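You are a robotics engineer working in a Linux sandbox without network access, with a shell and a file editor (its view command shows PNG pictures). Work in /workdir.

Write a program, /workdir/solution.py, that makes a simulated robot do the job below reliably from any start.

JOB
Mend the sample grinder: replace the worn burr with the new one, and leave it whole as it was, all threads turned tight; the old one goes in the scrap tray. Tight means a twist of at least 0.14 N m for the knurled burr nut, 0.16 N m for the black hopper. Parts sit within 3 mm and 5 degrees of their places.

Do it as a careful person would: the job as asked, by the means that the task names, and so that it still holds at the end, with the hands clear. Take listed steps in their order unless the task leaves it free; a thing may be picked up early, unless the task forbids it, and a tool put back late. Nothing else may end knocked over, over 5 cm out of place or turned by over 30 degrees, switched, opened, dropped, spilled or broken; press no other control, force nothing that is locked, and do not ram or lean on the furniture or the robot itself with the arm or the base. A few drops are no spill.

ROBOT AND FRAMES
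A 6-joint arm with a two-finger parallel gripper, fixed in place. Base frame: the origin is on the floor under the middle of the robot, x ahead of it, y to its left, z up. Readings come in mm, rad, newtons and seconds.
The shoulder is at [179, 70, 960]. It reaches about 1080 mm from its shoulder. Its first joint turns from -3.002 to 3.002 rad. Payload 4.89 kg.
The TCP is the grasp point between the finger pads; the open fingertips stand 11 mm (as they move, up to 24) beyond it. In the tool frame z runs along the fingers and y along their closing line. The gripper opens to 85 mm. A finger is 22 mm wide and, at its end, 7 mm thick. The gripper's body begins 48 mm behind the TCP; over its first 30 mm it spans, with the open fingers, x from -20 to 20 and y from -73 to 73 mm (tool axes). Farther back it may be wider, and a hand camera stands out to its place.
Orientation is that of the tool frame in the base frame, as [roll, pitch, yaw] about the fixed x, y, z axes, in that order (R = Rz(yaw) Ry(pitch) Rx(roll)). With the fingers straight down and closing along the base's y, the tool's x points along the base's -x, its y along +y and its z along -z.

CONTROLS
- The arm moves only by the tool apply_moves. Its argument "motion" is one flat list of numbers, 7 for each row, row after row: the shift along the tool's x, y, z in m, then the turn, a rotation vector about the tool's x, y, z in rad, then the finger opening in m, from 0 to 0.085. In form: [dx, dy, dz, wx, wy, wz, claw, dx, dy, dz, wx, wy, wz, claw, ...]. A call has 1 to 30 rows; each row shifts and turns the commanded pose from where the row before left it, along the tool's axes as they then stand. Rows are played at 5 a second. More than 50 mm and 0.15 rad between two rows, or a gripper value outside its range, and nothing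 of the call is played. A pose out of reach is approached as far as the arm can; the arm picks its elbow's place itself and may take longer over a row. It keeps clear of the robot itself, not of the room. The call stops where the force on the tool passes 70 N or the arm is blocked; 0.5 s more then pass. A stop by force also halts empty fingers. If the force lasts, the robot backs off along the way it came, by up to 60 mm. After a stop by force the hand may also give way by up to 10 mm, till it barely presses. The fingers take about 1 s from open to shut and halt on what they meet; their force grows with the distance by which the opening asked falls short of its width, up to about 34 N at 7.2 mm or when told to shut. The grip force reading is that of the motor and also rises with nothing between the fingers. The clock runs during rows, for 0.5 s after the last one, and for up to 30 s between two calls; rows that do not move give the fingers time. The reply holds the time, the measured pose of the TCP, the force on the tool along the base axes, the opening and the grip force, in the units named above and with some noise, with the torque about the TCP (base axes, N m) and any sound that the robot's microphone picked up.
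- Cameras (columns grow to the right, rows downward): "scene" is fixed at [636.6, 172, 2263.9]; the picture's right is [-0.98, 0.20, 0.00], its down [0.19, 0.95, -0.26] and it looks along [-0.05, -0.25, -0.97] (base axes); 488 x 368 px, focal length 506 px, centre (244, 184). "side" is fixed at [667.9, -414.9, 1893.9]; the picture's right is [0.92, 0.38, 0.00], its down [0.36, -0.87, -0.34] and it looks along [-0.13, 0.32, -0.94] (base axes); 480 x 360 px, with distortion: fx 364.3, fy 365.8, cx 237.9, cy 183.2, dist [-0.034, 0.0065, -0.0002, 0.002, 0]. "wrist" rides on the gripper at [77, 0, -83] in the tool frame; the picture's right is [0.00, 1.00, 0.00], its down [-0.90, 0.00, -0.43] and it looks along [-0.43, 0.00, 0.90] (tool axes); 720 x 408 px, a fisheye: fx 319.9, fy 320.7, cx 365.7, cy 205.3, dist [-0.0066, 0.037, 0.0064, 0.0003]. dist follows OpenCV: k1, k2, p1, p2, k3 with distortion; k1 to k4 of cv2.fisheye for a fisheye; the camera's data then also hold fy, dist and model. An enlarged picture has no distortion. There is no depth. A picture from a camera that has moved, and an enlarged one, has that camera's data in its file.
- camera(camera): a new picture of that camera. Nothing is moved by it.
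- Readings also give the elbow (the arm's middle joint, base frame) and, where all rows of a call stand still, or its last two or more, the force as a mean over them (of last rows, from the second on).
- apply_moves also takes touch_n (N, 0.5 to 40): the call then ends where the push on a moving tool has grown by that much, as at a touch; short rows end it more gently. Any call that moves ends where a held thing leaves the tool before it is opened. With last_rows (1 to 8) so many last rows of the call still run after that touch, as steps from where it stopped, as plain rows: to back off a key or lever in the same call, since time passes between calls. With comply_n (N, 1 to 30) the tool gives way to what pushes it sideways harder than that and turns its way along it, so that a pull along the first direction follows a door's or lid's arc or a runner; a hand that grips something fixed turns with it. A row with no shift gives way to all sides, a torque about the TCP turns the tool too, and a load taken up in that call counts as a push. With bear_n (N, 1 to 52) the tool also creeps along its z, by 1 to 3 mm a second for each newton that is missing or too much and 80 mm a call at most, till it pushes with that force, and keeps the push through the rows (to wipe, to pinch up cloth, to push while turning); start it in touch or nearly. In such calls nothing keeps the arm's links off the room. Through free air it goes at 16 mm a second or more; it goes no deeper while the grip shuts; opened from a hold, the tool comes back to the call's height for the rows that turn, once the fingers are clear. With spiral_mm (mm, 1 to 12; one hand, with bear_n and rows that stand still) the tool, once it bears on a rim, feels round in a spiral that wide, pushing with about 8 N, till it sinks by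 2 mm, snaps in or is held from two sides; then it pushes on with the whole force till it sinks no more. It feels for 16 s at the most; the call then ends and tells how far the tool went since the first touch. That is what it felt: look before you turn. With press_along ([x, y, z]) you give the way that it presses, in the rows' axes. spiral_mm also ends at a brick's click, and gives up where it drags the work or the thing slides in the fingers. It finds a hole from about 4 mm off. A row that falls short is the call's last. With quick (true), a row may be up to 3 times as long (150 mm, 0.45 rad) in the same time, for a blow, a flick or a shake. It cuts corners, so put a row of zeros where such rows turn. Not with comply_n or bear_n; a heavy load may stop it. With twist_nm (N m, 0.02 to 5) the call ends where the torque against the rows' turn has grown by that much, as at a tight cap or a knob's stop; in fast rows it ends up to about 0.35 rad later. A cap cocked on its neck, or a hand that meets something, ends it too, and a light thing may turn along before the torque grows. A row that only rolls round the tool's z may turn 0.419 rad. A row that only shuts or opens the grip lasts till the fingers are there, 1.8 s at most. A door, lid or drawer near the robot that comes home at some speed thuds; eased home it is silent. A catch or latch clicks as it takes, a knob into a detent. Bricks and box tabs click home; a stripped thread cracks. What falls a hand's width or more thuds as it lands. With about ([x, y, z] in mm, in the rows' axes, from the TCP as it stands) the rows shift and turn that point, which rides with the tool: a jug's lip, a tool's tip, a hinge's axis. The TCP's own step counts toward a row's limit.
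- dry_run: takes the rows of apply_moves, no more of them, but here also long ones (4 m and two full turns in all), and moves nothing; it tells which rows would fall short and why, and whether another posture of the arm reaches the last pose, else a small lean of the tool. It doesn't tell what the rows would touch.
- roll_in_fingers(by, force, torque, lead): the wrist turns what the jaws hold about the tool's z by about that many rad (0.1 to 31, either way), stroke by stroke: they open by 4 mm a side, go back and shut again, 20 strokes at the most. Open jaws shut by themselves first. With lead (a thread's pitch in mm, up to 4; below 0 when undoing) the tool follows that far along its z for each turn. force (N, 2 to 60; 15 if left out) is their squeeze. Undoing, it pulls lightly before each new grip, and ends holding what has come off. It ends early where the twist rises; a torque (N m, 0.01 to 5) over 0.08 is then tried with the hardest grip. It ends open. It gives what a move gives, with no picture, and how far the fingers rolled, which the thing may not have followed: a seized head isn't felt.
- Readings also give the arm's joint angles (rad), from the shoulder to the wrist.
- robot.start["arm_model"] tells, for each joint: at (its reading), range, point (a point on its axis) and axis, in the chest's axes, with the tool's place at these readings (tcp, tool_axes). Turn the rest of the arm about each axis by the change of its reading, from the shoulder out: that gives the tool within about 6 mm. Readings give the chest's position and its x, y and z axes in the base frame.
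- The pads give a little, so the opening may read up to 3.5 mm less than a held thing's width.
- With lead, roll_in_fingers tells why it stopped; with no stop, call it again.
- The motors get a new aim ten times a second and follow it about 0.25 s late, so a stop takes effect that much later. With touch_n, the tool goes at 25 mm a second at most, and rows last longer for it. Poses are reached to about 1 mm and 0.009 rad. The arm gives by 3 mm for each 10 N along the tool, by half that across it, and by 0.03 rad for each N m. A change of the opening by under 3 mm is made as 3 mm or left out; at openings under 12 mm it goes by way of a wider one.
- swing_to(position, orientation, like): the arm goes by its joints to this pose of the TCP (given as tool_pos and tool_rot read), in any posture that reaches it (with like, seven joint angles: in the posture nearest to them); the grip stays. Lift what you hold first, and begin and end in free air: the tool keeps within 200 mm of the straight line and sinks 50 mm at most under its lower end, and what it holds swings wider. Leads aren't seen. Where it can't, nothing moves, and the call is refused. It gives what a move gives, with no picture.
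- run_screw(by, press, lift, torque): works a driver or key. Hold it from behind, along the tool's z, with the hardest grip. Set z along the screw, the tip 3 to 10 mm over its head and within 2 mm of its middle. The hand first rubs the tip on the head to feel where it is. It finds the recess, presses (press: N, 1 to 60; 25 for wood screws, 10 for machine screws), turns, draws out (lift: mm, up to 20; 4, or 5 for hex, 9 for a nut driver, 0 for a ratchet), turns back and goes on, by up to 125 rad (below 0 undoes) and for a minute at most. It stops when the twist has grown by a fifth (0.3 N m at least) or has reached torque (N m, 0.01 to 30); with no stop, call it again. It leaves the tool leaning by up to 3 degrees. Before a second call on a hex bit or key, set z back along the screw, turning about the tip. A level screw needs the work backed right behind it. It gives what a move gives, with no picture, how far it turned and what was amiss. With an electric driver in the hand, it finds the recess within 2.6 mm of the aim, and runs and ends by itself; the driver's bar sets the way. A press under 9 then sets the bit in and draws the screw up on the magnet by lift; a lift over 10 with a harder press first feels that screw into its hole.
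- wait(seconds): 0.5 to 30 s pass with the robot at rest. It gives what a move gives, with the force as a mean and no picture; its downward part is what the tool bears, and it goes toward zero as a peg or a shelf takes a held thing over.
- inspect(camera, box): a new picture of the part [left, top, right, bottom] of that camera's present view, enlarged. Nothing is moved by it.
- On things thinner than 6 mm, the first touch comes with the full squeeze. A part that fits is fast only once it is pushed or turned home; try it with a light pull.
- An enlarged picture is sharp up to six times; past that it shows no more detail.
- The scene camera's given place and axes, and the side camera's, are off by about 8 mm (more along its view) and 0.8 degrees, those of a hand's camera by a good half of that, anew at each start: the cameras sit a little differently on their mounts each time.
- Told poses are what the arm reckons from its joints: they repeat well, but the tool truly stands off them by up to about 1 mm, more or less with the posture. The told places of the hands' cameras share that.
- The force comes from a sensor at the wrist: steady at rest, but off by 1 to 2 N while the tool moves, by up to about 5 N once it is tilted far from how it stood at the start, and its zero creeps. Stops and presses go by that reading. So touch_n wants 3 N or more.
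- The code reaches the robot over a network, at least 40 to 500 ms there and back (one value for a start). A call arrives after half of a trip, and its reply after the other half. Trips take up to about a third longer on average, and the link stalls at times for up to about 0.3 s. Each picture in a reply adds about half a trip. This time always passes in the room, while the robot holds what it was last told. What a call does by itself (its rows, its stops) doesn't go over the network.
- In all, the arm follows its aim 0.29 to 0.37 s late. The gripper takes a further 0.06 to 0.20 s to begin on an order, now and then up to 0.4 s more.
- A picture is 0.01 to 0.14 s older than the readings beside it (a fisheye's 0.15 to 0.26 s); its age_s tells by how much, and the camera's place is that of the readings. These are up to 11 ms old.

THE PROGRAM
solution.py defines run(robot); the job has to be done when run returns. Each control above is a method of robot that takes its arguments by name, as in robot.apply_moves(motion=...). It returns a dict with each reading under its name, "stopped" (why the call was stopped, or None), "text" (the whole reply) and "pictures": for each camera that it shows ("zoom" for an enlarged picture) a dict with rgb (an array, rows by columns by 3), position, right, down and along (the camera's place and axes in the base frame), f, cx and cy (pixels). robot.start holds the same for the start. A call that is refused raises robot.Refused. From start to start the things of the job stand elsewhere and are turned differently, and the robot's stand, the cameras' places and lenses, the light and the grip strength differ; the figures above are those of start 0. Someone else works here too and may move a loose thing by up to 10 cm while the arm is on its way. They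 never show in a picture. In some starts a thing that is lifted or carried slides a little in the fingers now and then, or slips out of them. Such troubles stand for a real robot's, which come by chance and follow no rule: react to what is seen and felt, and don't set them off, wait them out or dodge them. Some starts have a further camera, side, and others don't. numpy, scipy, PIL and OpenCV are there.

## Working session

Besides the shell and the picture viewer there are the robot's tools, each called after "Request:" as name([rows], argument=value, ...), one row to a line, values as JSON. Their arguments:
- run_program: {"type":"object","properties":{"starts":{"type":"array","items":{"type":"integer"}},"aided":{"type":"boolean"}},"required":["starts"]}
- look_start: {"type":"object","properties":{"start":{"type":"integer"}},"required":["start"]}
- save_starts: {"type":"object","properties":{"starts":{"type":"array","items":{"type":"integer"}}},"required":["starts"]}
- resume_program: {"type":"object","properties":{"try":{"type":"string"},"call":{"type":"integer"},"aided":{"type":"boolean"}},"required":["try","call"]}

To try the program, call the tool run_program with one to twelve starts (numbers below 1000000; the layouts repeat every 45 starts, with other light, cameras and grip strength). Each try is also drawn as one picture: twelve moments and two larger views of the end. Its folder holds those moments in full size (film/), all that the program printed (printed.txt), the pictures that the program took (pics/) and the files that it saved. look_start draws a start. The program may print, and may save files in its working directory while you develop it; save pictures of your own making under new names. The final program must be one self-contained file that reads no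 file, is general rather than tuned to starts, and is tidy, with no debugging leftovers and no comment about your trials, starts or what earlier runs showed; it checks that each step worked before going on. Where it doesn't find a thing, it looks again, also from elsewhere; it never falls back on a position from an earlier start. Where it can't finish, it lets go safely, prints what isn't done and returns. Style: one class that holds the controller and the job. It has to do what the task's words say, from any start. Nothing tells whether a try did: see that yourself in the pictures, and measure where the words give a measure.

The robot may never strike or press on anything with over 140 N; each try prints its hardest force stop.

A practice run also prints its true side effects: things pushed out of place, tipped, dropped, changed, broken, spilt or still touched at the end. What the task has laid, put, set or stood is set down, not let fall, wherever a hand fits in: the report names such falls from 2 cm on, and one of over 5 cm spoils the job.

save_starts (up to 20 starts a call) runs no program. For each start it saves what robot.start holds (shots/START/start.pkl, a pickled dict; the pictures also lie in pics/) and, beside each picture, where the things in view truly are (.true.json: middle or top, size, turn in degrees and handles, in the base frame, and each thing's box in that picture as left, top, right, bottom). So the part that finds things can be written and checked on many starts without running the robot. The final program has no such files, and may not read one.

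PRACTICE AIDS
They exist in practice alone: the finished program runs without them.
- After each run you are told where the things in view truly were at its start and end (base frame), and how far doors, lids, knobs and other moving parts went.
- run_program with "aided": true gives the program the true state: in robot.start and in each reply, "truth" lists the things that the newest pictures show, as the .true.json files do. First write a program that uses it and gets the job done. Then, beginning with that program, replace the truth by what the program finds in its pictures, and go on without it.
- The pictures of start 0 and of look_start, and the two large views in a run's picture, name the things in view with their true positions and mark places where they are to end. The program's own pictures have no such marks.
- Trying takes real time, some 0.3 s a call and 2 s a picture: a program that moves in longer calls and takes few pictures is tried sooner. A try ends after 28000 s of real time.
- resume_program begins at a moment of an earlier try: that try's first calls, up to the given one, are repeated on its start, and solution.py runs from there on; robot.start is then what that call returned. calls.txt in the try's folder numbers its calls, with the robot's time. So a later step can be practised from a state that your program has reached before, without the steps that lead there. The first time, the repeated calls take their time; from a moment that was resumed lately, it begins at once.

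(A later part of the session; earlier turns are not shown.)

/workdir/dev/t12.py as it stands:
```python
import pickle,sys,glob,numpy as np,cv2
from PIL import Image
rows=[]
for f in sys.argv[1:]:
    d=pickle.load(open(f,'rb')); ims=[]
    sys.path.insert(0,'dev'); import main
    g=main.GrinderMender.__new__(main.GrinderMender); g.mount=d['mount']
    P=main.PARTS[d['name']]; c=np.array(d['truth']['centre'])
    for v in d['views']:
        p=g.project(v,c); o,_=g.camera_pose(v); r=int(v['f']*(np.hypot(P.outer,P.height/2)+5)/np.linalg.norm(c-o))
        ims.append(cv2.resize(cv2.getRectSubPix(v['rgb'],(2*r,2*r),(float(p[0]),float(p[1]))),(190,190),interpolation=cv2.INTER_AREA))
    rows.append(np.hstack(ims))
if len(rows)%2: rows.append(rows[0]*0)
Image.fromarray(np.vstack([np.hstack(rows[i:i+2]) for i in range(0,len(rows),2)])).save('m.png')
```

Request:
run_program(starts=[20,21,22,23,24,25,26,27,28,29,30,31], aided=false)

```text
start 20: the program ran to its end; ended at 619 s after 300 calls; force stops 0; side effects: none; picture: runs/025_start20/film.png
truly, at the start (base frame, mm): sample grinder middle [536.0, -262.0, 999.0], turned -180.0 degrees; new burr middle [723.0, -283.0, 922.0], turned 172.0 degrees; red cutting ring middle [537.0, -284.0, 1061.0], turned -180.0 degrees; knurled burr nut middle [537.0, -284.0, 1084.0], turned -180.0 degrees; black hopper middle [537.0, -284.0, 1088.0], turned -180.0 degrees; worn burr middle [537.0, -284.0, 1065.0], turned -180.0 degrees; scrap top [693.0, -140.0, 914.0], turned -148.0 degrees; grinder leaflet middle [630.0, -481.0, 1043.0], turned 179.0 degrees
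truly, at the end (base frame, mm): sample grinder middle [536.0, -262.0, 999.0], turned -180.0 degrees; new burr middle [537.0, -285.0, 1065.0], turned 159.0 degrees; black hopper middle [537.0, -284.0, 1089.0], turned -12.0 degrees; worn burr middle [694.0, -139.0, 926.0], turned -159.0 degrees; scrap top [693.0, -140.0, 914.0], turned -148.0 degrees; scrap tray middle [693.0, -140.0, 921.0], turned -148.0 degrees; grinder leaflet middle [630.0, -481.0, 1043.0], turned 179.0 degrees; top sink unit drawer middle [846.0, -272.0, 777.0], slid to 0.0 (shut 0.0, open 475.0)
truly, parts that move: top sink unit drawer slides from 0 (shut) to 475 (open) mm: 0 at the start, 0 to 0 on the way, 0 at the end; second sink unit drawer slides from 0 (shut) to 475 (open) mm: 0 at the start, 0 to 0 on the way, 0 at the end
The grinder is mended.

start 21: the program ran to its end; ended at 1061 s after 362 calls; force stops 0; side effects: none; picture: runs/025_start21/film.png
truly, at the start (base frame, mm): sample grinder middle [485.0, -331.0, 999.0], turned 152.0 degrees; new burr middle [569.0, -132.0, 922.0], turned 39.0 degrees; red cutting ring middle [474.0, -351.0, 1061.0], turned 152.0 degrees; knurled burr nut middle [474.0, -351.0, 1084.0], turned 152.0 degrees; black hopper middle [474.0, -351.0, 1088.0], turned 152.0 degrees; worn burr middle [474.0, -351.0, 1065.0], turned 152.0 degrees; scrap top [768.0, -323.0, 914.0], turned 68.0 degrees
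truly, at the end (base frame, mm): sample grinder middle [485.0, -331.0, 999.0], turned 152.0 degrees; new burr middle [622.0, -228.0, 924.0], turned 60.0 degrees; red cutting ring middle [642.0, -399.0, 926.0], turned 142.0 degrees; knurled burr nut middle [569.0, -207.0, 917.0], turned 82.0 degrees; black hopper middle [656.0, -268.0, 952.0], turned 41.0 degrees; worn burr middle [770.0, -323.0, 926.0], turned -136.0 degrees; scrap top [768.0, -323.0, 914.0], turned 68.0 degrees; scrap tray middle [768.0, -323.0, 921.0], turned 68.0 degrees; grinder leaflet middle [628.0, -545.0, 1043.0], turned 180.0 degrees; top sink unit drawer middle [796.0, -322.0, 777.0], slid to 0.0 (shut 0.0, open 475.0)
truly, parts that move: top sink unit drawer slides from 0 (shut) to 475 (open) mm: 0 at the start, 0 to 0 on the way, 0 at the end; second sink unit drawer slides from 0 (shut) to 475 (open) mm: 0 at the start, 0 to 0 on the way, 0 at the end
Setback: the ring slipped out of the fingers.
Setback: the new burr slipped out of the fingers.
Setback: the new burr slipped out of the fingers.
Setback: the new burr slipped out of the fingers.
Giving up: the new burr was not found on the bench. Not done: fit the new burr, fit the nut, fit the ring, fit the hopper, check the tray.

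start 22: the program ran to its end; ended at 597 s after 299 calls; force stops 0; side effects: none; picture: runs/025_start22/film.png
truly, at the start (base frame, mm): sample grinder middle [704.0, -245.0, 999.0], turned -169.0 degrees; new burr middle [854.0, -36.0, 922.0], turned 78.0 degrees; red cutting ring middle [709.0, -268.0, 1061.0], turned -169.0 degrees; knurled burr nut middle [709.0, -268.0, 1084.0], turned -169.0 degrees; black hopper middle [709.0, -268.0, 1088.0], turned -169.0 degrees; scrap top [919.0, -190.0, 914.0], turned 53.0 degrees
truly, at the end (base frame, mm): sample grinder middle [704.0, -245.0, 999.0], turned -169.0 degrees; new burr middle [709.0, -267.0, 1065.0], turned 55.0 degrees; black hopper middle [709.0, -268.0, 1089.0], turned 63.0 degrees; worn burr middle [919.0, -190.0, 926.0], turned -157.0 degrees; scrap top [919.0, -190.0, 914.0], turned 53.0 degrees; scrap tray middle [919.0, -190.0, 921.0], turned 53.0 degrees; grinder leaflet middle [780.0, -451.0, 1043.0], turned 180.0 degrees; top sink unit drawer middle [996.0, -222.0, 777.0], slid to 0.0 (shut 0.0, open 475.0); tea towel middle [1251.0, -270.0, 911.0], its own corners [[1046.0, -112.0, 911.0], [1043.0, -413.0, 911.0], [1446.0, -422.0, 911.0], [1448.0, -121.0, 911.0]], 100% lying open
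truly, parts that move: top sink unit drawer slides from 0 (shut) to 475 (open) mm: 0 at the start, 0 to 0 on the way, 0 at the end; second sink unit drawer slides from 0 (shut) to 475 (open) mm: 0 at the start, 0 to 0 on the way, 0 at the end
The grinder is mended.

start 23: the program ran to its end; ended at 691 s after 299 calls; force stops 0; side effects: none; picture: runs/025_start23/film.png
truly, at the start (base frame, mm): sample grinder middle [684.0, -245.0, 999.0], turned -180.0 degrees; new burr middle [559.0, -226.0, 922.0], turned 87.0 degrees; red cutting ring middle [684.0, -268.0, 1061.0], turned -180.0 degrees; knurled burr nut middle [684.0, -268.0, 1084.0], turned -180.0 degrees; black hopper middle [684.0, -268.0, 1088.0], turned -180.0 degrees; scrap top [897.0, -260.0, 914.0], turned 15.0 degrees
truly, at the end (base frame, mm): sample grinder middle [684.0, -245.0, 999.0], turned -180.0 degrees; new burr middle [684.0, -268.0, 1065.0], turned 90.0 degrees; red cutting ring middle [684.0, -268.0, 1061.0], turned -180.0 degrees; knurled burr nut middle [684.0, -268.0, 1084.0], turned -67.0 degrees; black hopper middle [684.0, -268.0, 1089.0], turned 59.0 degrees; worn burr middle [897.0, -261.0, 926.0], turned 172.0 degrees; scrap top [897.0, -260.0, 914.0], turned 15.0 degrees; scrap tray middle [897.0, -260.0, 921.0], turned 15.0 degrees; top sink unit drawer middle [946.0, -372.0, 777.0], slid to 0.0 (shut 0.0, open 475.0); grinder leaflet middle [776.0, -624.0, 1043.0], turned 178.0 degrees; tea towel middle [1201.0, -420.0, 911.0], its own corners [[996.0, -262.0, 911.0], [993.0, -563.0, 911.0], [1396.0, -572.0, 911.0], [1398.0, -271.0, 911.0]], 100% lying open
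truly, parts that move: top sink unit drawer slides from 0 (shut) to 475 (open) mm: 0 at the start, 0 to 0 on the way, 0 at the end; second sink unit drawer slides from 0 (shut) to 475 (open) mm: 0 at the start, 0 to 0 on the way, 0 at the end
The grinder is mended.

start 24: the program ran to its end; ended at 709 s after 327 calls; force stops 0; side effects: none; picture: runs/025_start24/film.png
truly, at the start (base frame, mm): sample grinder middle [613.0, -286.0, 999.0], turned -151.0 degrees; new burr middle [703.0, -120.0, 922.0], turned 169.0 degrees; red cutting ring middle [624.0, -306.0, 1061.0], turned -151.0 degrees; knurled burr nut middle [624.0, -306.0, 1084.0], turned -151.0 degrees; black hopper middle [624.0, -306.0, 1088.0], turned -151.0 degrees; worn burr middle [624.0, -306.0, 1065.0], turned -151.0 degrees; scrap top [810.0, -179.0, 914.0], turned 176.0 degrees
truly, at the end (base frame, mm): sample grinder middle [613.0, -286.0, 999.0], turned -151.0 degrees; new burr middle [624.0, -306.0, 1065.0], turned 162.0 degrees; red cutting ring middle [623.0, -306.0, 1061.0], turned -151.0 degrees; knurled burr nut middle [623.0, -306.0, 1084.0], turned -175.0 degrees; black hopper middle [623.0, -306.0, 1089.0], turned 84.0 degrees; worn burr middle [811.0, -181.0, 926.0], turned -166.0 degrees; scrap top [810.0, -179.0, 914.0], turned 176.0 degrees; scrap tray middle [810.0, -179.0, 921.0], turned 176.0 degrees; tea towel middle [1101.0, -320.0, 911.0], its own corners [[896.0, -162.0, 911.0], [893.0, -463.0, 911.0], [1296.0, -472.0, 911.0], [1298.0, -171.0, 911.0]], 100% lying open; top sink unit drawer middle [846.0, -272.0, 777.0], slid to 0.0 (shut 0.0, open 475.0); grinder leaflet middle [663.0, -518.0, 1043.0], turned -179.0 degrees
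truly, parts that move: top sink unit drawer slides from 0 (shut) to 475 (open) mm: 0 at the start, 0 to 0 on the way, 0 at the end; second sink unit drawer slides from 0 (shut) to 475 (open) mm: 0 at the start, 0 to 0 on the way, 0 at the end
Setback: the new burr slipped out of the fingers.
Setback: the new burr slipped out of the fingers.
The grinder is mended.

start 25: the program ran to its end; ended at 652 s after 288 calls; force stops 0; side effects: none; picture: runs/025_start25/film.png
truly, at the start (base frame, mm): sample grinder middle [553.0, -407.0, 999.0], turned 170.0 degrees; new burr middle [469.0, -252.0, 922.0], turned 154.0 degrees; red cutting ring middle [549.0, -430.0, 1061.0], turned 170.0 degrees; knurled burr nut middle [549.0, -430.0, 1084.0], turned 170.0 degrees; black hopper middle [549.0, -430.0, 1088.0], turned 170.0 degrees; worn burr middle [549.0, -430.0, 1065.0], turned 170.0 degrees; scrap top [658.0, -201.0, 914.0], turned 175.0 degrees; scrap tray middle [658.0, -201.0, 921.0], turned 175.0 degrees
truly, at the end (base frame, mm): sample grinder middle [553.0, -408.0, 999.0], turned 170.0 degrees; new burr middle [550.0, -430.0, 1065.0], turned 147.0 degrees; red cutting ring middle [549.0, -429.0, 1061.0], turned 147.0 degrees; knurled burr nut middle [549.0, -430.0, 1084.0], turned 60.0 degrees; black hopper middle [549.0, -430.0, 1089.0], turned 47.0 degrees; worn burr middle [660.0, -202.0, 926.0], turned 157.0 degrees; scrap top [658.0, -201.0, 914.0], turned 175.0 degrees; scrap tray middle [658.0, -201.0, 921.0], turned 175.0 degrees; top sink unit drawer middle [796.0, -372.0, 777.0], slid to 0.0 (shut 0.0, open 475.0); grinder leaflet middle [599.0, -624.0, 1043.0], turned -178.0 degrees
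truly, parts that move: top sink unit drawer slides from 0 (shut) to 475 (open) mm: 0 at the start, 0 to 0 on the way, 0 at the end; second sink unit drawer slides from 0 (shut) to 475 (open) mm: 0 at the start, 0 to 0 on the way, 0 at the end
The grinder is mended.

start 26: the program ran to its end; ended at 643 s after 298 calls; force stops 0; side effects: none; picture: runs/025_start26/film.png
truly, at the start (base frame, mm): sample grinder middle [727.0, -266.0, 999.0], turned -179.0 degrees; new burr middle [751.0, -116.0, 922.0], turned -123.0 degrees; red cutting ring middle [727.0, -289.0, 1061.0], turned -179.0 degrees; knurled burr nut middle [727.0, -289.0, 1084.0], turned -179.0 degrees; black hopper middle [727.0, -289.0, 1088.0], turned -179.0 degrees; worn burr middle [727.0, -289.0, 1065.0], turned -179.0 degrees; scrap top [914.0, -113.0, 914.0], turned -158.0 degrees
truly, at the end (base frame, mm): sample grinder middle [726.0, -266.0, 999.0], turned -179.0 degrees; new burr middle [727.0, -289.0, 1065.0], turned -136.0 degrees; red cutting ring middle [727.0, -288.0, 1061.0], turned 136.0 degrees; knurled burr nut middle [727.0, -289.0, 1084.0], turned 74.0 degrees; black hopper middle [727.0, -289.0, 1089.0], turned 56.0 degrees; worn burr middle [915.0, -114.0, 926.0], turned -177.0 degrees; scrap top [914.0, -113.0, 914.0], turned -158.0 degrees; scrap tray middle [914.0, -113.0, 921.0], turned -158.0 degrees; grinder leaflet middle [805.0, -484.0, 1043.0], turned 175.0 degrees; top sink unit drawer middle [996.0, -272.0, 777.0], slid to 0.0 (shut 0.0, open 475.0)
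truly, parts that move: top sink unit drawer slides from 0 (shut) to 475 (open) mm: 0 at the start, 0 to 0 on the way, 0 at the end; second sink unit drawer slides from 0 (shut) to 475 (open) mm: 0 at the start, 0 to 0 on the way, 0 at the end
The grinder is mended.

start 27: the program ran to its end; ended at 615 s after 304 calls; force stops 0; side effects: none; picture: runs/025_start27/film.png
truly, at the start (base frame, mm): sample grinder middle [754.0, 175.0, 999.0], turned -136.0 degrees; new burr middle [808.0, 301.0, 922.0], turned -135.0 degrees; red cutting ring middle [769.0, 159.0, 1061.0], turned -136.0 degrees; knurled burr nut middle [769.0, 159.0, 1084.0], turned -136.0 degrees; black hopper middle [769.0, 159.0, 1088.0], turned -136.0 degrees; worn burr middle [769.0, 159.0, 1065.0], turned -136.0 degrees; scrap top [704.0, 403.0, 914.0], turned -160.0 degrees
truly, at the end (base frame, mm): sample grinder middle [754.0, 175.0, 999.0], turned -136.0 degrees; new burr middle [769.0, 159.0, 1065.0], turned -150.0 degrees; red cutting ring middle [769.0, 159.0, 1061.0], turned -159.0 degrees; knurled burr nut middle [769.0, 159.0, 1084.0], turned 118.0 degrees; black hopper middle [769.0, 159.0, 1089.0], turned 52.0 degrees; worn burr middle [705.0, 403.0, 926.0], turned -171.0 degrees; scrap top [704.0, 403.0, 914.0], turned -160.0 degrees; scrap tray middle [704.0, 403.0, 921.0], turned -160.0 degrees; top sink unit drawer middle [861.0, 336.0, 777.0], slid to 0.0 (shut 0.0, open 475.0); tea towel middle [1075.0, 481.0, 911.0], its own corners [[819.0, 449.0, 911.0], [1030.0, 234.0, 911.0], [1321.0, 512.0, 911.0], [1110.0, 727.0, 911.0]], 100% lying open
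truly, parts that move: top sink unit drawer slides from 0 (shut) to 475 (open) mm: 0 at the start, 0 to 0 on the way, 0 at the end; second sink unit drawer slides from 0 (shut) to 475 (open) mm: 0 at the start, 0 to 0 on the way, 0 at the end
The grinder is mended.

start 28: the program ran to its end; ended at 553 s after 287 calls; force stops 0; side effects: none; picture: runs/025_start28/film.png
truly, at the start (base frame, mm): sample grinder middle [627.0, -265.0, 999.0], turned -144.0 degrees; new burr middle [443.0, -196.0, 922.0], turned -162.0 degrees; red cutting ring middle [641.0, -283.0, 1061.0], turned -144.0 degrees; knurled burr nut middle [641.0, -283.0, 1084.0], turned -144.0 degrees; black hopper middle [641.0, -283.0, 1088.0], turned -144.0 degrees; worn burr middle [641.0, -283.0, 1065.0], turned -144.0 degrees; scrap top [814.0, -283.0, 914.0], turned 170.0 degrees
truly, at the end (base frame, mm): sample grinder middle [627.0, -265.0, 999.0], turned -144.0 degrees; new burr middle [641.0, -283.0, 1065.0], turned -155.0 degrees; red cutting ring middle [641.0, -283.0, 1061.0], turned -121.0 degrees; knurled burr nut middle [641.0, -283.0, 1084.0], turned 115.0 degrees; black hopper middle [641.0, -283.0, 1089.0], turned 20.0 degrees; worn burr middle [813.0, -283.0, 926.0], turned 118.0 degrees; scrap top [814.0, -283.0, 914.0], turned 170.0 degrees; scrap tray middle [814.0, -283.0, 921.0], turned 170.0 degrees; grinder leaflet middle [654.0, -533.0, 1043.0], turned -172.0 degrees; tea towel middle [1101.0, -370.0, 911.0], its own corners [[896.0, -212.0, 911.0], [893.0, -513.0, 911.0], [1296.0, -522.0, 911.0], [1298.0, -221.0, 911.0]], 100% lying open; top sink unit drawer middle [846.0, -322.0, 777.0], slid to 0.0 (shut 0.0, open 475.0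)
truly, parts that move: top sink unit drawer slides from 0 (shut) to 475 (open) mm: 0 at the start, 0 to 0 on the way, 0 at the end; second sink unit drawer slides from 0 (shut) to 475 (open) mm: 0 at the start, 0 to 0 on the way, 0 at the end
The grinder is mended.

start 29: the program ran to its end; ended at 710 s after 304 calls; force stops 0; side effects: none; picture: runs/025_start29/film.png
truly, at the start (base frame, mm): sample grinder middle [707.0, -276.0, 999.0], turned -174.0 degrees; new burr middle [567.0, -267.0, 922.0], turned -48.0 degrees; red cutting ring middle [709.0, -298.0, 1061.0], turned -174.0 degrees; knurled burr nut middle [709.0, -298.0, 1084.0], turned -174.0 degrees; black hopper middle [709.0, -298.0, 1088.0], turned -174.0 degrees; worn burr middle [709.0, -298.0, 1065.0], turned -174.0 degrees; scrap top [875.0, -239.0, 914.0], turned 153.0 degrees
truly, at the end (base frame, mm): sample grinder middle [707.0, -276.0, 999.0], turned -174.0 degrees; new burr middle [710.0, -298.0, 1065.0], turned -43.0 degrees; red cutting ring middle [709.0, -298.0, 1061.0], turned 141.0 degrees; knurled burr nut middle [709.0, -298.0, 1084.0], turned 57.0 degrees; black hopper middle [709.0, -298.0, 1089.0], turned 15.0 degrees; worn burr middle [874.0, -240.0, 926.0], turned 110.0 degrees; scrap top [875.0, -239.0, 914.0], turned 153.0 degrees; scrap tray middle [875.0, -239.0, 921.0], turned 153.0 degrees; grinder leaflet middle [735.0, -554.0, 1043.0], turned 178.0 degrees; top sink unit drawer middle [946.0, -372.0, 777.0], slid to 0.0 (shut 0.0, open 475.0); tea towel middle [1201.0, -420.0, 911.0], its own corners [[996.0, -262.0, 911.0], [993.0, -563.0, 911.0], [1396.0, -572.0, 911.0], [1398.0, -271.0, 911.0]], 100% lying open
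truly, parts that move: top sink unit drawer slides from 0 (shut) to 475 (open) mm: 0 at the start, 0 to 0 on the way, 0 at the end; second sink unit drawer slides from 0 (shut) to 475 (open) mm: 0 at the start, 0 to 0 on the way, 0 at the end
The grinder is mended.

start 30: the program ran to its end; ended at 639 s after 290 calls; force stops 0; side effects: none; picture: runs/025_start30/film.png
truly, at the start (base frame, mm): sample grinder middle [238.0, -616.0, 999.0], turned 152.0 degrees; new burr middle [167.0, -480.0, 922.0], turned 108.0 degrees; red cutting ring middle [228.0, -636.0, 1061.0], turned 152.0 degrees; knurled burr nut middle [228.0, -636.0, 1084.0], turned 152.0 degrees; black hopper middle [228.0, -636.0, 1088.0], turned 152.0 degrees; scrap top [409.0, -754.0, 914.0], turned 150.0 degrees
truly, at the end (base frame, mm): sample grinder middle [238.0, -616.0, 999.0], turned 152.0 degrees; new burr middle [228.0, -637.0, 1065.0], turned 113.0 degrees; red cutting ring middle [228.0, -636.0, 1061.0], turned 152.0 degrees; knurled burr nut middle [228.0, -636.0, 1084.0], turned 96.0 degrees; black hopper middle [228.0, -636.0, 1089.0], turned 29.0 degrees; worn burr middle [411.0, -754.0, 926.0], turned -91.0 degrees; scrap top [409.0, -754.0, 914.0], turned 150.0 degrees; scrap tray middle [409.0, -754.0, 921.0], turned 150.0 degrees; grinder leaflet middle [132.0, -810.0, 1043.0], turned 135.0 degrees; tea towel middle [552.0, -1005.0, 911.0], its own corners [[519.0, -748.0, 911.0], [304.0, -959.0, 911.0], [583.0, -1250.0, 911.0], [797.0, -1039.0, 911.0]], 100% lying open; top sink unit drawer middle [406.0, -790.0, 777.0], slid to 0.0 (shut 0.0, open 475.0)
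truly, parts that move: top sink unit drawer slides from 0 (shut) to 475 (open) mm: 0 at the start, 0 to 0 on the way, 0 at the end; second sink unit drawer slides from 0 (shut) to 475 (open) mm: 0 at the start, 0 to 0 on the way, 0 at the end
The grinder is mended.

start 31: the program ran to its end; ended at 589 s after 286 calls; force stops 0; side effects: none; picture: runs/025_start31/film.png
truly, at the start (base frame, mm): sample grinder middle [770.0, -284.0, 999.0], turned -178.0 degrees; new burr middle [652.0, -231.0, 922.0], turned -126.0 degrees; red cutting ring middle [771.0, -307.0, 1061.0], turned -178.0 degrees; knurled burr nut middle [771.0, -307.0, 1084.0], turned -178.0 degrees; black hopper middle [771.0, -307.0, 1088.0], turned -178.0 degrees; worn burr middle [771.0, -307.0, 1065.0], turned -178.0 degrees; scrap top [927.0, -228.0, 914.0], turned 157.0 degrees
truly, at the end (base frame, mm): sample grinder middle [770.0, -284.0, 999.0], turned -178.0 degrees; new burr middle [771.0, -307.0, 1065.0], turned -127.0 degrees; red cutting ring middle [771.0, -306.0, 1061.0], turned 136.0 degrees; knurled burr nut middle [771.0, -306.0, 1084.0], turned 116.0 degrees; black hopper middle [771.0, -306.0, 1089.0], turned 60.0 degrees; worn burr middle [928.0, -226.0, 926.0], turned 124.0 degrees; scrap top [927.0, -228.0, 914.0], turned 157.0 degrees; scrap tray middle [927.0, -228.0, 921.0], turned 157.0 degrees; grinder leaflet middle [824.0, -556.0, 1043.0], turned 179.0 degrees; top sink unit drawer middle [996.0, -322.0, 777.0], slid to 0.0 (shut 0.0, open 475.0); tea towel middle [1251.0, -370.0, 911.0], its own corners [[1046.0, -212.0, 911.0], [1043.0, -513.0, 911.0], [1446.0, -522.0, 911.0], [1448.0, -221.0, 911.0]], 100% lying open
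truly, parts that move: top sink unit drawer slides from 0 (shut) to 475 (open) mm: 0 at the start, 0 to 0 on the way, 0 at the end; second sink unit drawer slides from 0 (shut) to 475 (open) mm: 0 at the start, 0 to 0 on the way, 0 at the end
The grinder is mended.
```

```bash
cd /workdir; awk '/> fit new burr/{f=1} f' runs/025_start21/log.txt | grep -v "clear_hand\|! find\|! pick\|> pick\|> find_l" | cut -c1-170 | head -75
```

```text
 142  345.6 > fit new burr
 142  345.6 > look_at_grinder
 144  350.3    m neck r=0.91 q=1.00 c=(474.1 -350.5 1057.6) n=(0.0 0.0) vs axis(-0.2 0.2 0.6) (-0.17 -0.23)True
 144  350.3 < look_at_grinder axis (474.1 -350.6 910.3)
 147  354.5    m new burr r=0.95 q=1.00 c=(570.7 -131.9 929.7) n=(0.0 0.0) vs axis(96.6 218.7 -147.6) (-0.19 -0.28)True
 149  359.8    m new burr r=0.94 q=1.00 c=(570.6 -130.3 932.0) n=(0.0 0.0) vs axis(96.5 220.3 -145.2) (-0.19 -0.30)True
 154  372.5    ~ {} stopped in row 7: the held thing left the tool p (591.0 -192.2 1001.3) F (-0.2 0.4 -0.6) op 23.7
 154  372.5 > lose new burr (591.0 -192.2 1001.3)
 154  372.5 ! fit InterruptedError('the new burr slipped out of the fingers')
 156  377.2 > fit new burr
 159  381.7    m new burr r=0.59 q=0.93 c=(572.9 -211.7 901.7) n=(0.0 0.0) vs axis(98.8 138.9 -175.6) (0.09 0.88)False
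 167  402.6    lie new burr score 0.74 c=(585.9 -184.5 922.3) n=(0.00 0.00 -1.00) tilt 180 None
 167  402.6 > turn_over new burr
 171  429.0 > lay_down
 173  439.0    ~ {'touch_n': 4.0} stopped in row 13: touch p (449.8 -166.6 932.8) F (-1.5 -0.8 -0.9) op 33.6
 179  449.5    m new burr r=0.52 q=0.95 c=(586.8 -214.0 901.9) n=(0.0 0.0) vs axis(112.6 136.6 -175.4) (0.10 0.90)False
 187  470.5    lie new burr score 0.49 c=(432.3 -171.7 925.1) n=(-0.88 -0.34 -0.34) tilt 110 None
 195  500.8    lie new burr score 0.47 c=(432.3 -170.8 925.1) n=(-0.88 -0.34 -0.34) tilt 110 None
 195  500.8 > turn_over new burr
 199  530.0 > lay_down
 201  538.2    ~ {'touch_n': 4.0} stopped in row 13: touch p (641.1 -155.8 933.5) F (-2.0 -0.8 -0.1) op 33.6
 207  548.3    m new burr r=0.91 q=1.00 c=(634.1 -161.7 929.4) n=(0.0 0.0) vs axis(160.0 188.9 -147.9) (-0.18 -0.28)True
 215  569.2    lie new burr score 0.75 c=(633.0 -161.1 922.3) n=(0.00 0.00 1.00) tilt 0 None
 217  590.1    m new burr r=0.91 q=1.00 c=(633.2 -162.7 931.9) n=(0.0 0.0) vs axis(159.1 187.8 -145.4) (-0.16 -0.20)True
 221  600.2    ~ {} stopped in row 2: the held thing left the tool p (632.8 -161.2 958.1) F (-0.5 0.3 -0.6) op 24.4
 221  600.2 > lose new burr (632.8 -161.2 958.1)
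 221  600.2 ! fit InterruptedError('the new burr slipped out of the fingers')
 223  605.4 > fit new burr
 226  609.3    m new burr r=0.89 q=1.00 c=(634.5 -161.1 929.4) n=(0.0 0.0) vs axis(160.4 189.4 -147.9) (-0.18 -0.27)True
 234  630.2    lie new burr score 0.77 c=(633.5 -161.4 922.3) n=(0.00 0.00 1.00) tilt 0 None
 236  649.5    m new burr r=0.79 q=1.00 c=(634.7 -161.5 932.1) n=(0.0 0.0) vs axis(160.6 189.0 -145.2) (-0.16 -0.17)True
 241  662.8    ~ {} stopped in row 9: the held thing left the tool p (571.5 -234.9 1024.9) F (-0.8 0.3 0.4) op 20.9
 241  662.8 > lose new burr (571.5 -234.9 1024.9)
 241  662.8 ! fit InterruptedError('the new burr slipped out of the fingers')
 243  667.0 > fit new burr
 246  670.0    m new burr r=0.59 q=0.98 c=(574.0 -207.7 900.3) n=(0.0 0.0) vs axis(99.9 142.9 -176.9) (0.04 0.77)False
 247  670.0    m new burr r=0.40 q=0.56 c=(611.1 -222.1 935.3) n=(0.0 0.0) vs axis(137.0 128.5 -141.9) (0.02 0.03)False
 255  691.4    lie new burr score 0.53 c=(621.7 -228.9 925.1) n=(0.75 -0.57 -0.34) tilt 110 None
 263  720.7    lie new burr score 0.39 c=(622.5 -228.1 925.1) n=(0.80 -0.49 -0.34) tilt 110 None
 263  720.7 > changes new burr
 278  766.6    m new burr r=0.61 q=0.99 c=(581.2 -203.2 897.3) n=(0.0 0.0) vs axis(107.1 147.4 -180.0) (-0.23 -0.00)True
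 279  766.6    m new burr r=0.42 q=0.47 c=(603.7 -223.7 945.7) n=(0.0 0.0) vs axis(129.6 126.9 -131.5) (-0.02 -0.01)False
 287  788.0    lie new burr score 0.34 c=(446.6 -283.3 935.1) n=(-0.69 0.63 -0.34) tilt 110 None
 290  805.2    m new burr r=0.92 q=0.99 c=(772.6 -323.7 933.8) n=(0.0 0.0) vs axis(298.5 26.9 -143.4) (0.25 0.36)False
 298  826.0    lie new burr score 0.30 c=(703.0 -291.6 931.1) n=(0.49 -0.80 -0.34) tilt 110 None
 301  847.0    m new burr r=0.63 q=0.99 c=(581.7 -197.6 897.3) n=(0.0 0.0) vs axis(107.6 153.0 -180.0) (-0.23 -0.08)True
 302  847.0    m new burr r=0.28 q=0.40 c=(616.8 -219.6 921.6) n=(0.0 0.0) vs axis(142.7 131.0 -155.7) (-0.03 -0.03)False
 310  869.6    lie new burr score 0.29 c=(498.8 -331.4 931.1) n=(-0.92 0.17 -0.34) tilt 110 None
 313  889.2    m new burr r=0.61 q=0.99 c=(585.1 -201.4 896.9) n=(0.0 0.0) vs axis(111.0 149.1 -180.4) (-0.09 0.61)False
 321  910.1    lie new burr score 0.32 c=(466.7 -274.1 925.1) n=(-0.80 0.49 -0.34) tilt 110 None
 321  910.1 > wide_survey
 332  949.6    m new burr r=0.89 q=0.97 c=(770.8 -323.0 934.4) n=(0.0 0.0) vs axis(296.7 27.6 -142.9) (0.25 0.34)False
 340  970.6    lie new burr score 0.33 c=(763.3 -306.7 925.1) n=(-0.57 0.75 -0.34) tilt 110 None
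 343  989.2    m new burr r=0.59 q=0.93 c=(574.2 -209.9 901.1) n=(0.0 0.0) vs axis(100.1 140.6 -176.2) (0.07 0.82)False
 344  989.2    m new burr r=0.33 q=0.51 c=(612.9 -222.3 927.7) n=(0.0 0.0) vs axis(138.8 128.3 -149.6) (0.01 0.04)False
 352 1010.8    lie new burr score 0.54 c=(622.2 -228.5 925.1) n=(0.80 -0.49 -0.34) tilt 110 None
 360 1042.5    lie new burr score 0.39 c=(623.0 -227.6 925.1) n=(0.80 -0.49 -0.34) tilt 110 None
 360 1042.5 ! fit RuntimeError('the new burr was not found on the bench')
 362 1060.8 cpu 202 MB 338
```

```bash
cd /workdir && awk '/> fit new burr/{f=1} f' runs/025_start24/log.txt | grep -v "clear_hand\|! find\|! pick\|> pick\|> find_l" | cut -c1-170 | head -32; tail -qn1 runs/025_*/log.txt | cut -c12- | tr '\n' ' '
```

```text
 132  313.5 > fit new burr
 132  313.5 > look_at_grinder
 134  317.5    m neck r=0.95 q=1.00 c=(622.8 -305.7 1058.1) n=(0.0 0.0) vs axis(-0.4 0.5 0.9) (-0.17 -0.23)True
 134  317.5 < look_at_grinder axis (622.8 -305.8 910.5)
 137  321.3    m new burr r=0.93 q=1.00 c=(703.8 -120.9 930.1) n=(0.0 0.0) vs axis(81.0 184.9 -147.4) (-0.17 -0.28)True
 139  325.6    m new burr r=0.90 q=1.00 c=(704.3 -119.9 932.8) n=(0.0 0.0) vs axis(81.5 185.9 -144.6) (-0.17 -0.24)True
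 144  341.9    ~ {} stopped in row 30: the held thing left the tool p (623.5 -306.5 1130.4) F (-0.1 0.3 0.3) op 23.9
 144  341.9 > lose new burr (623.5 -306.5 1130.4)
 144  341.9 ! fit InterruptedError('the new burr slipped out of the fingers')
 146  344.8 > fit new burr
 146  344.8 > search_grinder new burr
 148  347.4    m new burr r=0.63 q=0.88 c=(624.1 -306.3 1075.4) n=(0.0 0.0) vs axis(1.3 -0.5 -2.0) (-0.14 -0.15)True
 148  347.4 > look_at_grinder (0.0)
 150  350.8    m neck r=0.96 q=1.00 c=(622.9 -305.8 1058.2) n=(0.0 0.0) vs axis(0.1 -0.0 1.0) (-0.17 -0.24)True
 150  350.8 < look_at_grinder axis (622.9 -305.9 910.5)
 154  362.1    ~ {} stopped in row 5: the held thing left the tool p (622.5 -305.6 1121.7) F (-1.1 0.6 0.1) op 24.4
 154  362.1 > lose new burr (622.5 -305.6 1121.7)
 154  362.1 ! fit InterruptedError('the new burr slipped out of the fingers')
 156  365.0 > fit new burr
 156  365.0 > search_grinder new burr
 158  367.5    m new burr r=0.52 q=0.92 c=(623.6 -307.2 1075.8) n=(0.0 0.0) vs axis(0.7 -1.3 -1.7) (-0.17 -0.23)True
 158  367.5 > look_at_grinder (0.0)
 160  370.0    m neck r=0.96 q=1.00 c=(623.0 -306.0 1057.9) n=(0.0 0.0) vs axis(0.1 -0.1 0.8) (-0.17 -0.23)True
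 160  370.0 < look_at_grinder axis (623.1 -306.1 910.5)
 165  383.2 > look_in_hand
 166  383.2    m new burr r=0.82 q=1.00 c=(623.3 -306.5 1126.3) n=(1.0 -0.8) vs axis(0.2 -0.5 48.8) (-0.16 -0.19)True
 166  383.2 < look_in_hand True foot (0.1 -0.5 27.6) n (-0.9 0.1)
 166  383.2 > insert new burr (0.0)
 168  389.9    ~ {'touch_n': 4.0} stopped in row 18: touch p (622.9 -305.5 1081.5) F (-0.6 0.2 0.7) op 33.6
 168  389.9 < insert foot-axis (-0.2 0.1 143.4) F (-0.6 0.2 0.7) aimerr (-0.2 0.1 0.2)
 172  395.2    m new burr r=0.52 q=0.90 c=(624.1 -307.1 1075.5) n=(0.0 0.0) vs axis(1.0 -1.0 -1.9) (-0.17 -0.24)True
 172  395.2 > fit nut
 cpu 11 MB 317  cpu 202 MB 338  cpu 12 MB 311  cpu 11 MB 317  cpu 12 MB 301  cpu 11 MB 309  cpu 11 MB 326  cpu 11 MB 328  cpu 12 MB 318  cpu 11 MB 309  cpu 11 MB 309  cpu 11 MB 326 
```

```bash
cd /workdir && python3 - <<'E'
import glob,re
G={'hopper':72,'ring':34,'nut':26,'worn burr':27.5,'new burr':27.5}
for d in sorted(glob.glob('runs/01[6-9]_*')+glob.glob('runs/02[0145]_*')):
    try: L=open(d+'/log.txt').read().split('\n')
    except: continue
    ev=[]; name=None; step=''
    for i,l in enumerate(L):
        m=re.search(r'> (remove|fit|discard) ([a-z ]+)',l)
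        if m: step,name=m.group(1),m.group(2).strip()
        m=re.search(r'< look_in_hand (\w+) foot \((.*?)\) n \((.*?)\)',l)
        if m and name:
            f=[float(x) for x in m.group(2).split()]; n=[float(x) for x in m.group(3).split()]
            if abs(f[2]-G[name])>2.5 or max(map(abs,n))>4 or abs(f[0])>3 or m.group(1)=='False': ev.append(f"{step} {name} {m.group(1)[0]} dx{f[0]:.0f} dz{f[2]-G[name]:.1f} n{n[0]:.0f}")
        if 'held thing left' in l: ev.append(f"LEFT({step} {name} t={l.split()[1]})")
    gf=re.findall(r'gf ([0-9.]+)','\n'.join(L))
    if ev: print(d[5:].replace('_start','/'),gf[-1] if gf else '','; '.join(ev))
E
```

```text
019/11 28.2 fit new burr T dx1 dz0.3 n-10
019/14 16.9 fit new burr T dx2 dz3.0 n-2
019/19 21.3 fit new burr T dx1 dz0.3 n-6; LEFT(fit nut t=361.0)
019/3 42.5 LEFT(discard worn burr t=265.4); discard worn burr T dx-2 dz0.7 n15
019/6 35.7 fit new burr T dx2 dz0.0 n-10
019/7 28.3 remove hopper T dx1 dz6.1 n-0; LEFT(remove ring t=130.7)
019/9 24.8 LEFT(remove ring t=133.7); fit nut T dx-0 dz1.4 n-5; LEFT(fit hopper t=580.3)
020/45 34.8 LEFT(fit hopper t=547.2)
020/56 26.7 fit new burr T dx2 dz1.5 n-10
021/57 29.3 remove hopper T dx0 dz8.1 n1; LEFT(remove ring t=851.0); LEFT(remove ring t=875.5)
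021/58 30.1 LEFT(fit new burr t=610.5); LEFT(fit new burr t=610.5)
021/63 27.0 LEFT(fit new burr t=521.5)
021/64 36.5 fit new burr T dx1 dz0.5 n-5
021/92 35.8 remove nut T dx1 dz0.7 n-9; LEFT(discard worn burr t=368.1); LEFT(fit new burr t=472.2); LEFT(fit new burr t=530.6)
024/103 30.6 remove ring T dx4 dz-0.2 n-1; remove nut T dx1 dz1.2 n-9
024/105 29.2 remove ring T dx5 dz0.7 n-17
024/95 24.0 LEFT(remove ring t=133.6)
024/96 31.2 fit hopper F dx1 dz0.6 n0; fit hopper F dx1 dz0.6 n0; LEFT(fit hopper t=1646.1)
024/97 42.7 fit ring T dx3 dz-0.1 n-9
024/98 24.9 LEFT(fit nut t=357.9); fit nut T dx2 dz1.4 n-17
025/20 30.2 fit new burr T dx-1 dz1.1 n8
025/21 32.9 LEFT(remove ring t=159.1); LEFT(fit new burr t=372.5); LEFT(fit new burr t=600.2); LEFT(fit new burr t=662.8)
025/23 40.6 fit new burr T dx0 dz0.4 n-6
025/24 28.9 LEFT(fit new burr t=341.9); LEFT(fit new burr t=362.1)
025/26 36.0 discard worn burr T dx1 dz2.7 n-1
```

```bash
cd /workdir && sed -i "s/c=np.array(d\['truth'\]\['centre'\])/l=d['lie']; c=l['foot']+P.height\/2*l['normal']/" dev/t12.py && python3 dev/t12.py runs/025_start21/lie0{187,195,255,263}.pkl runs/021_start92/lie02{04,21}.pkl runs/018_start4/lie0{090,100}.pkl
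```

```text
(no output)
```

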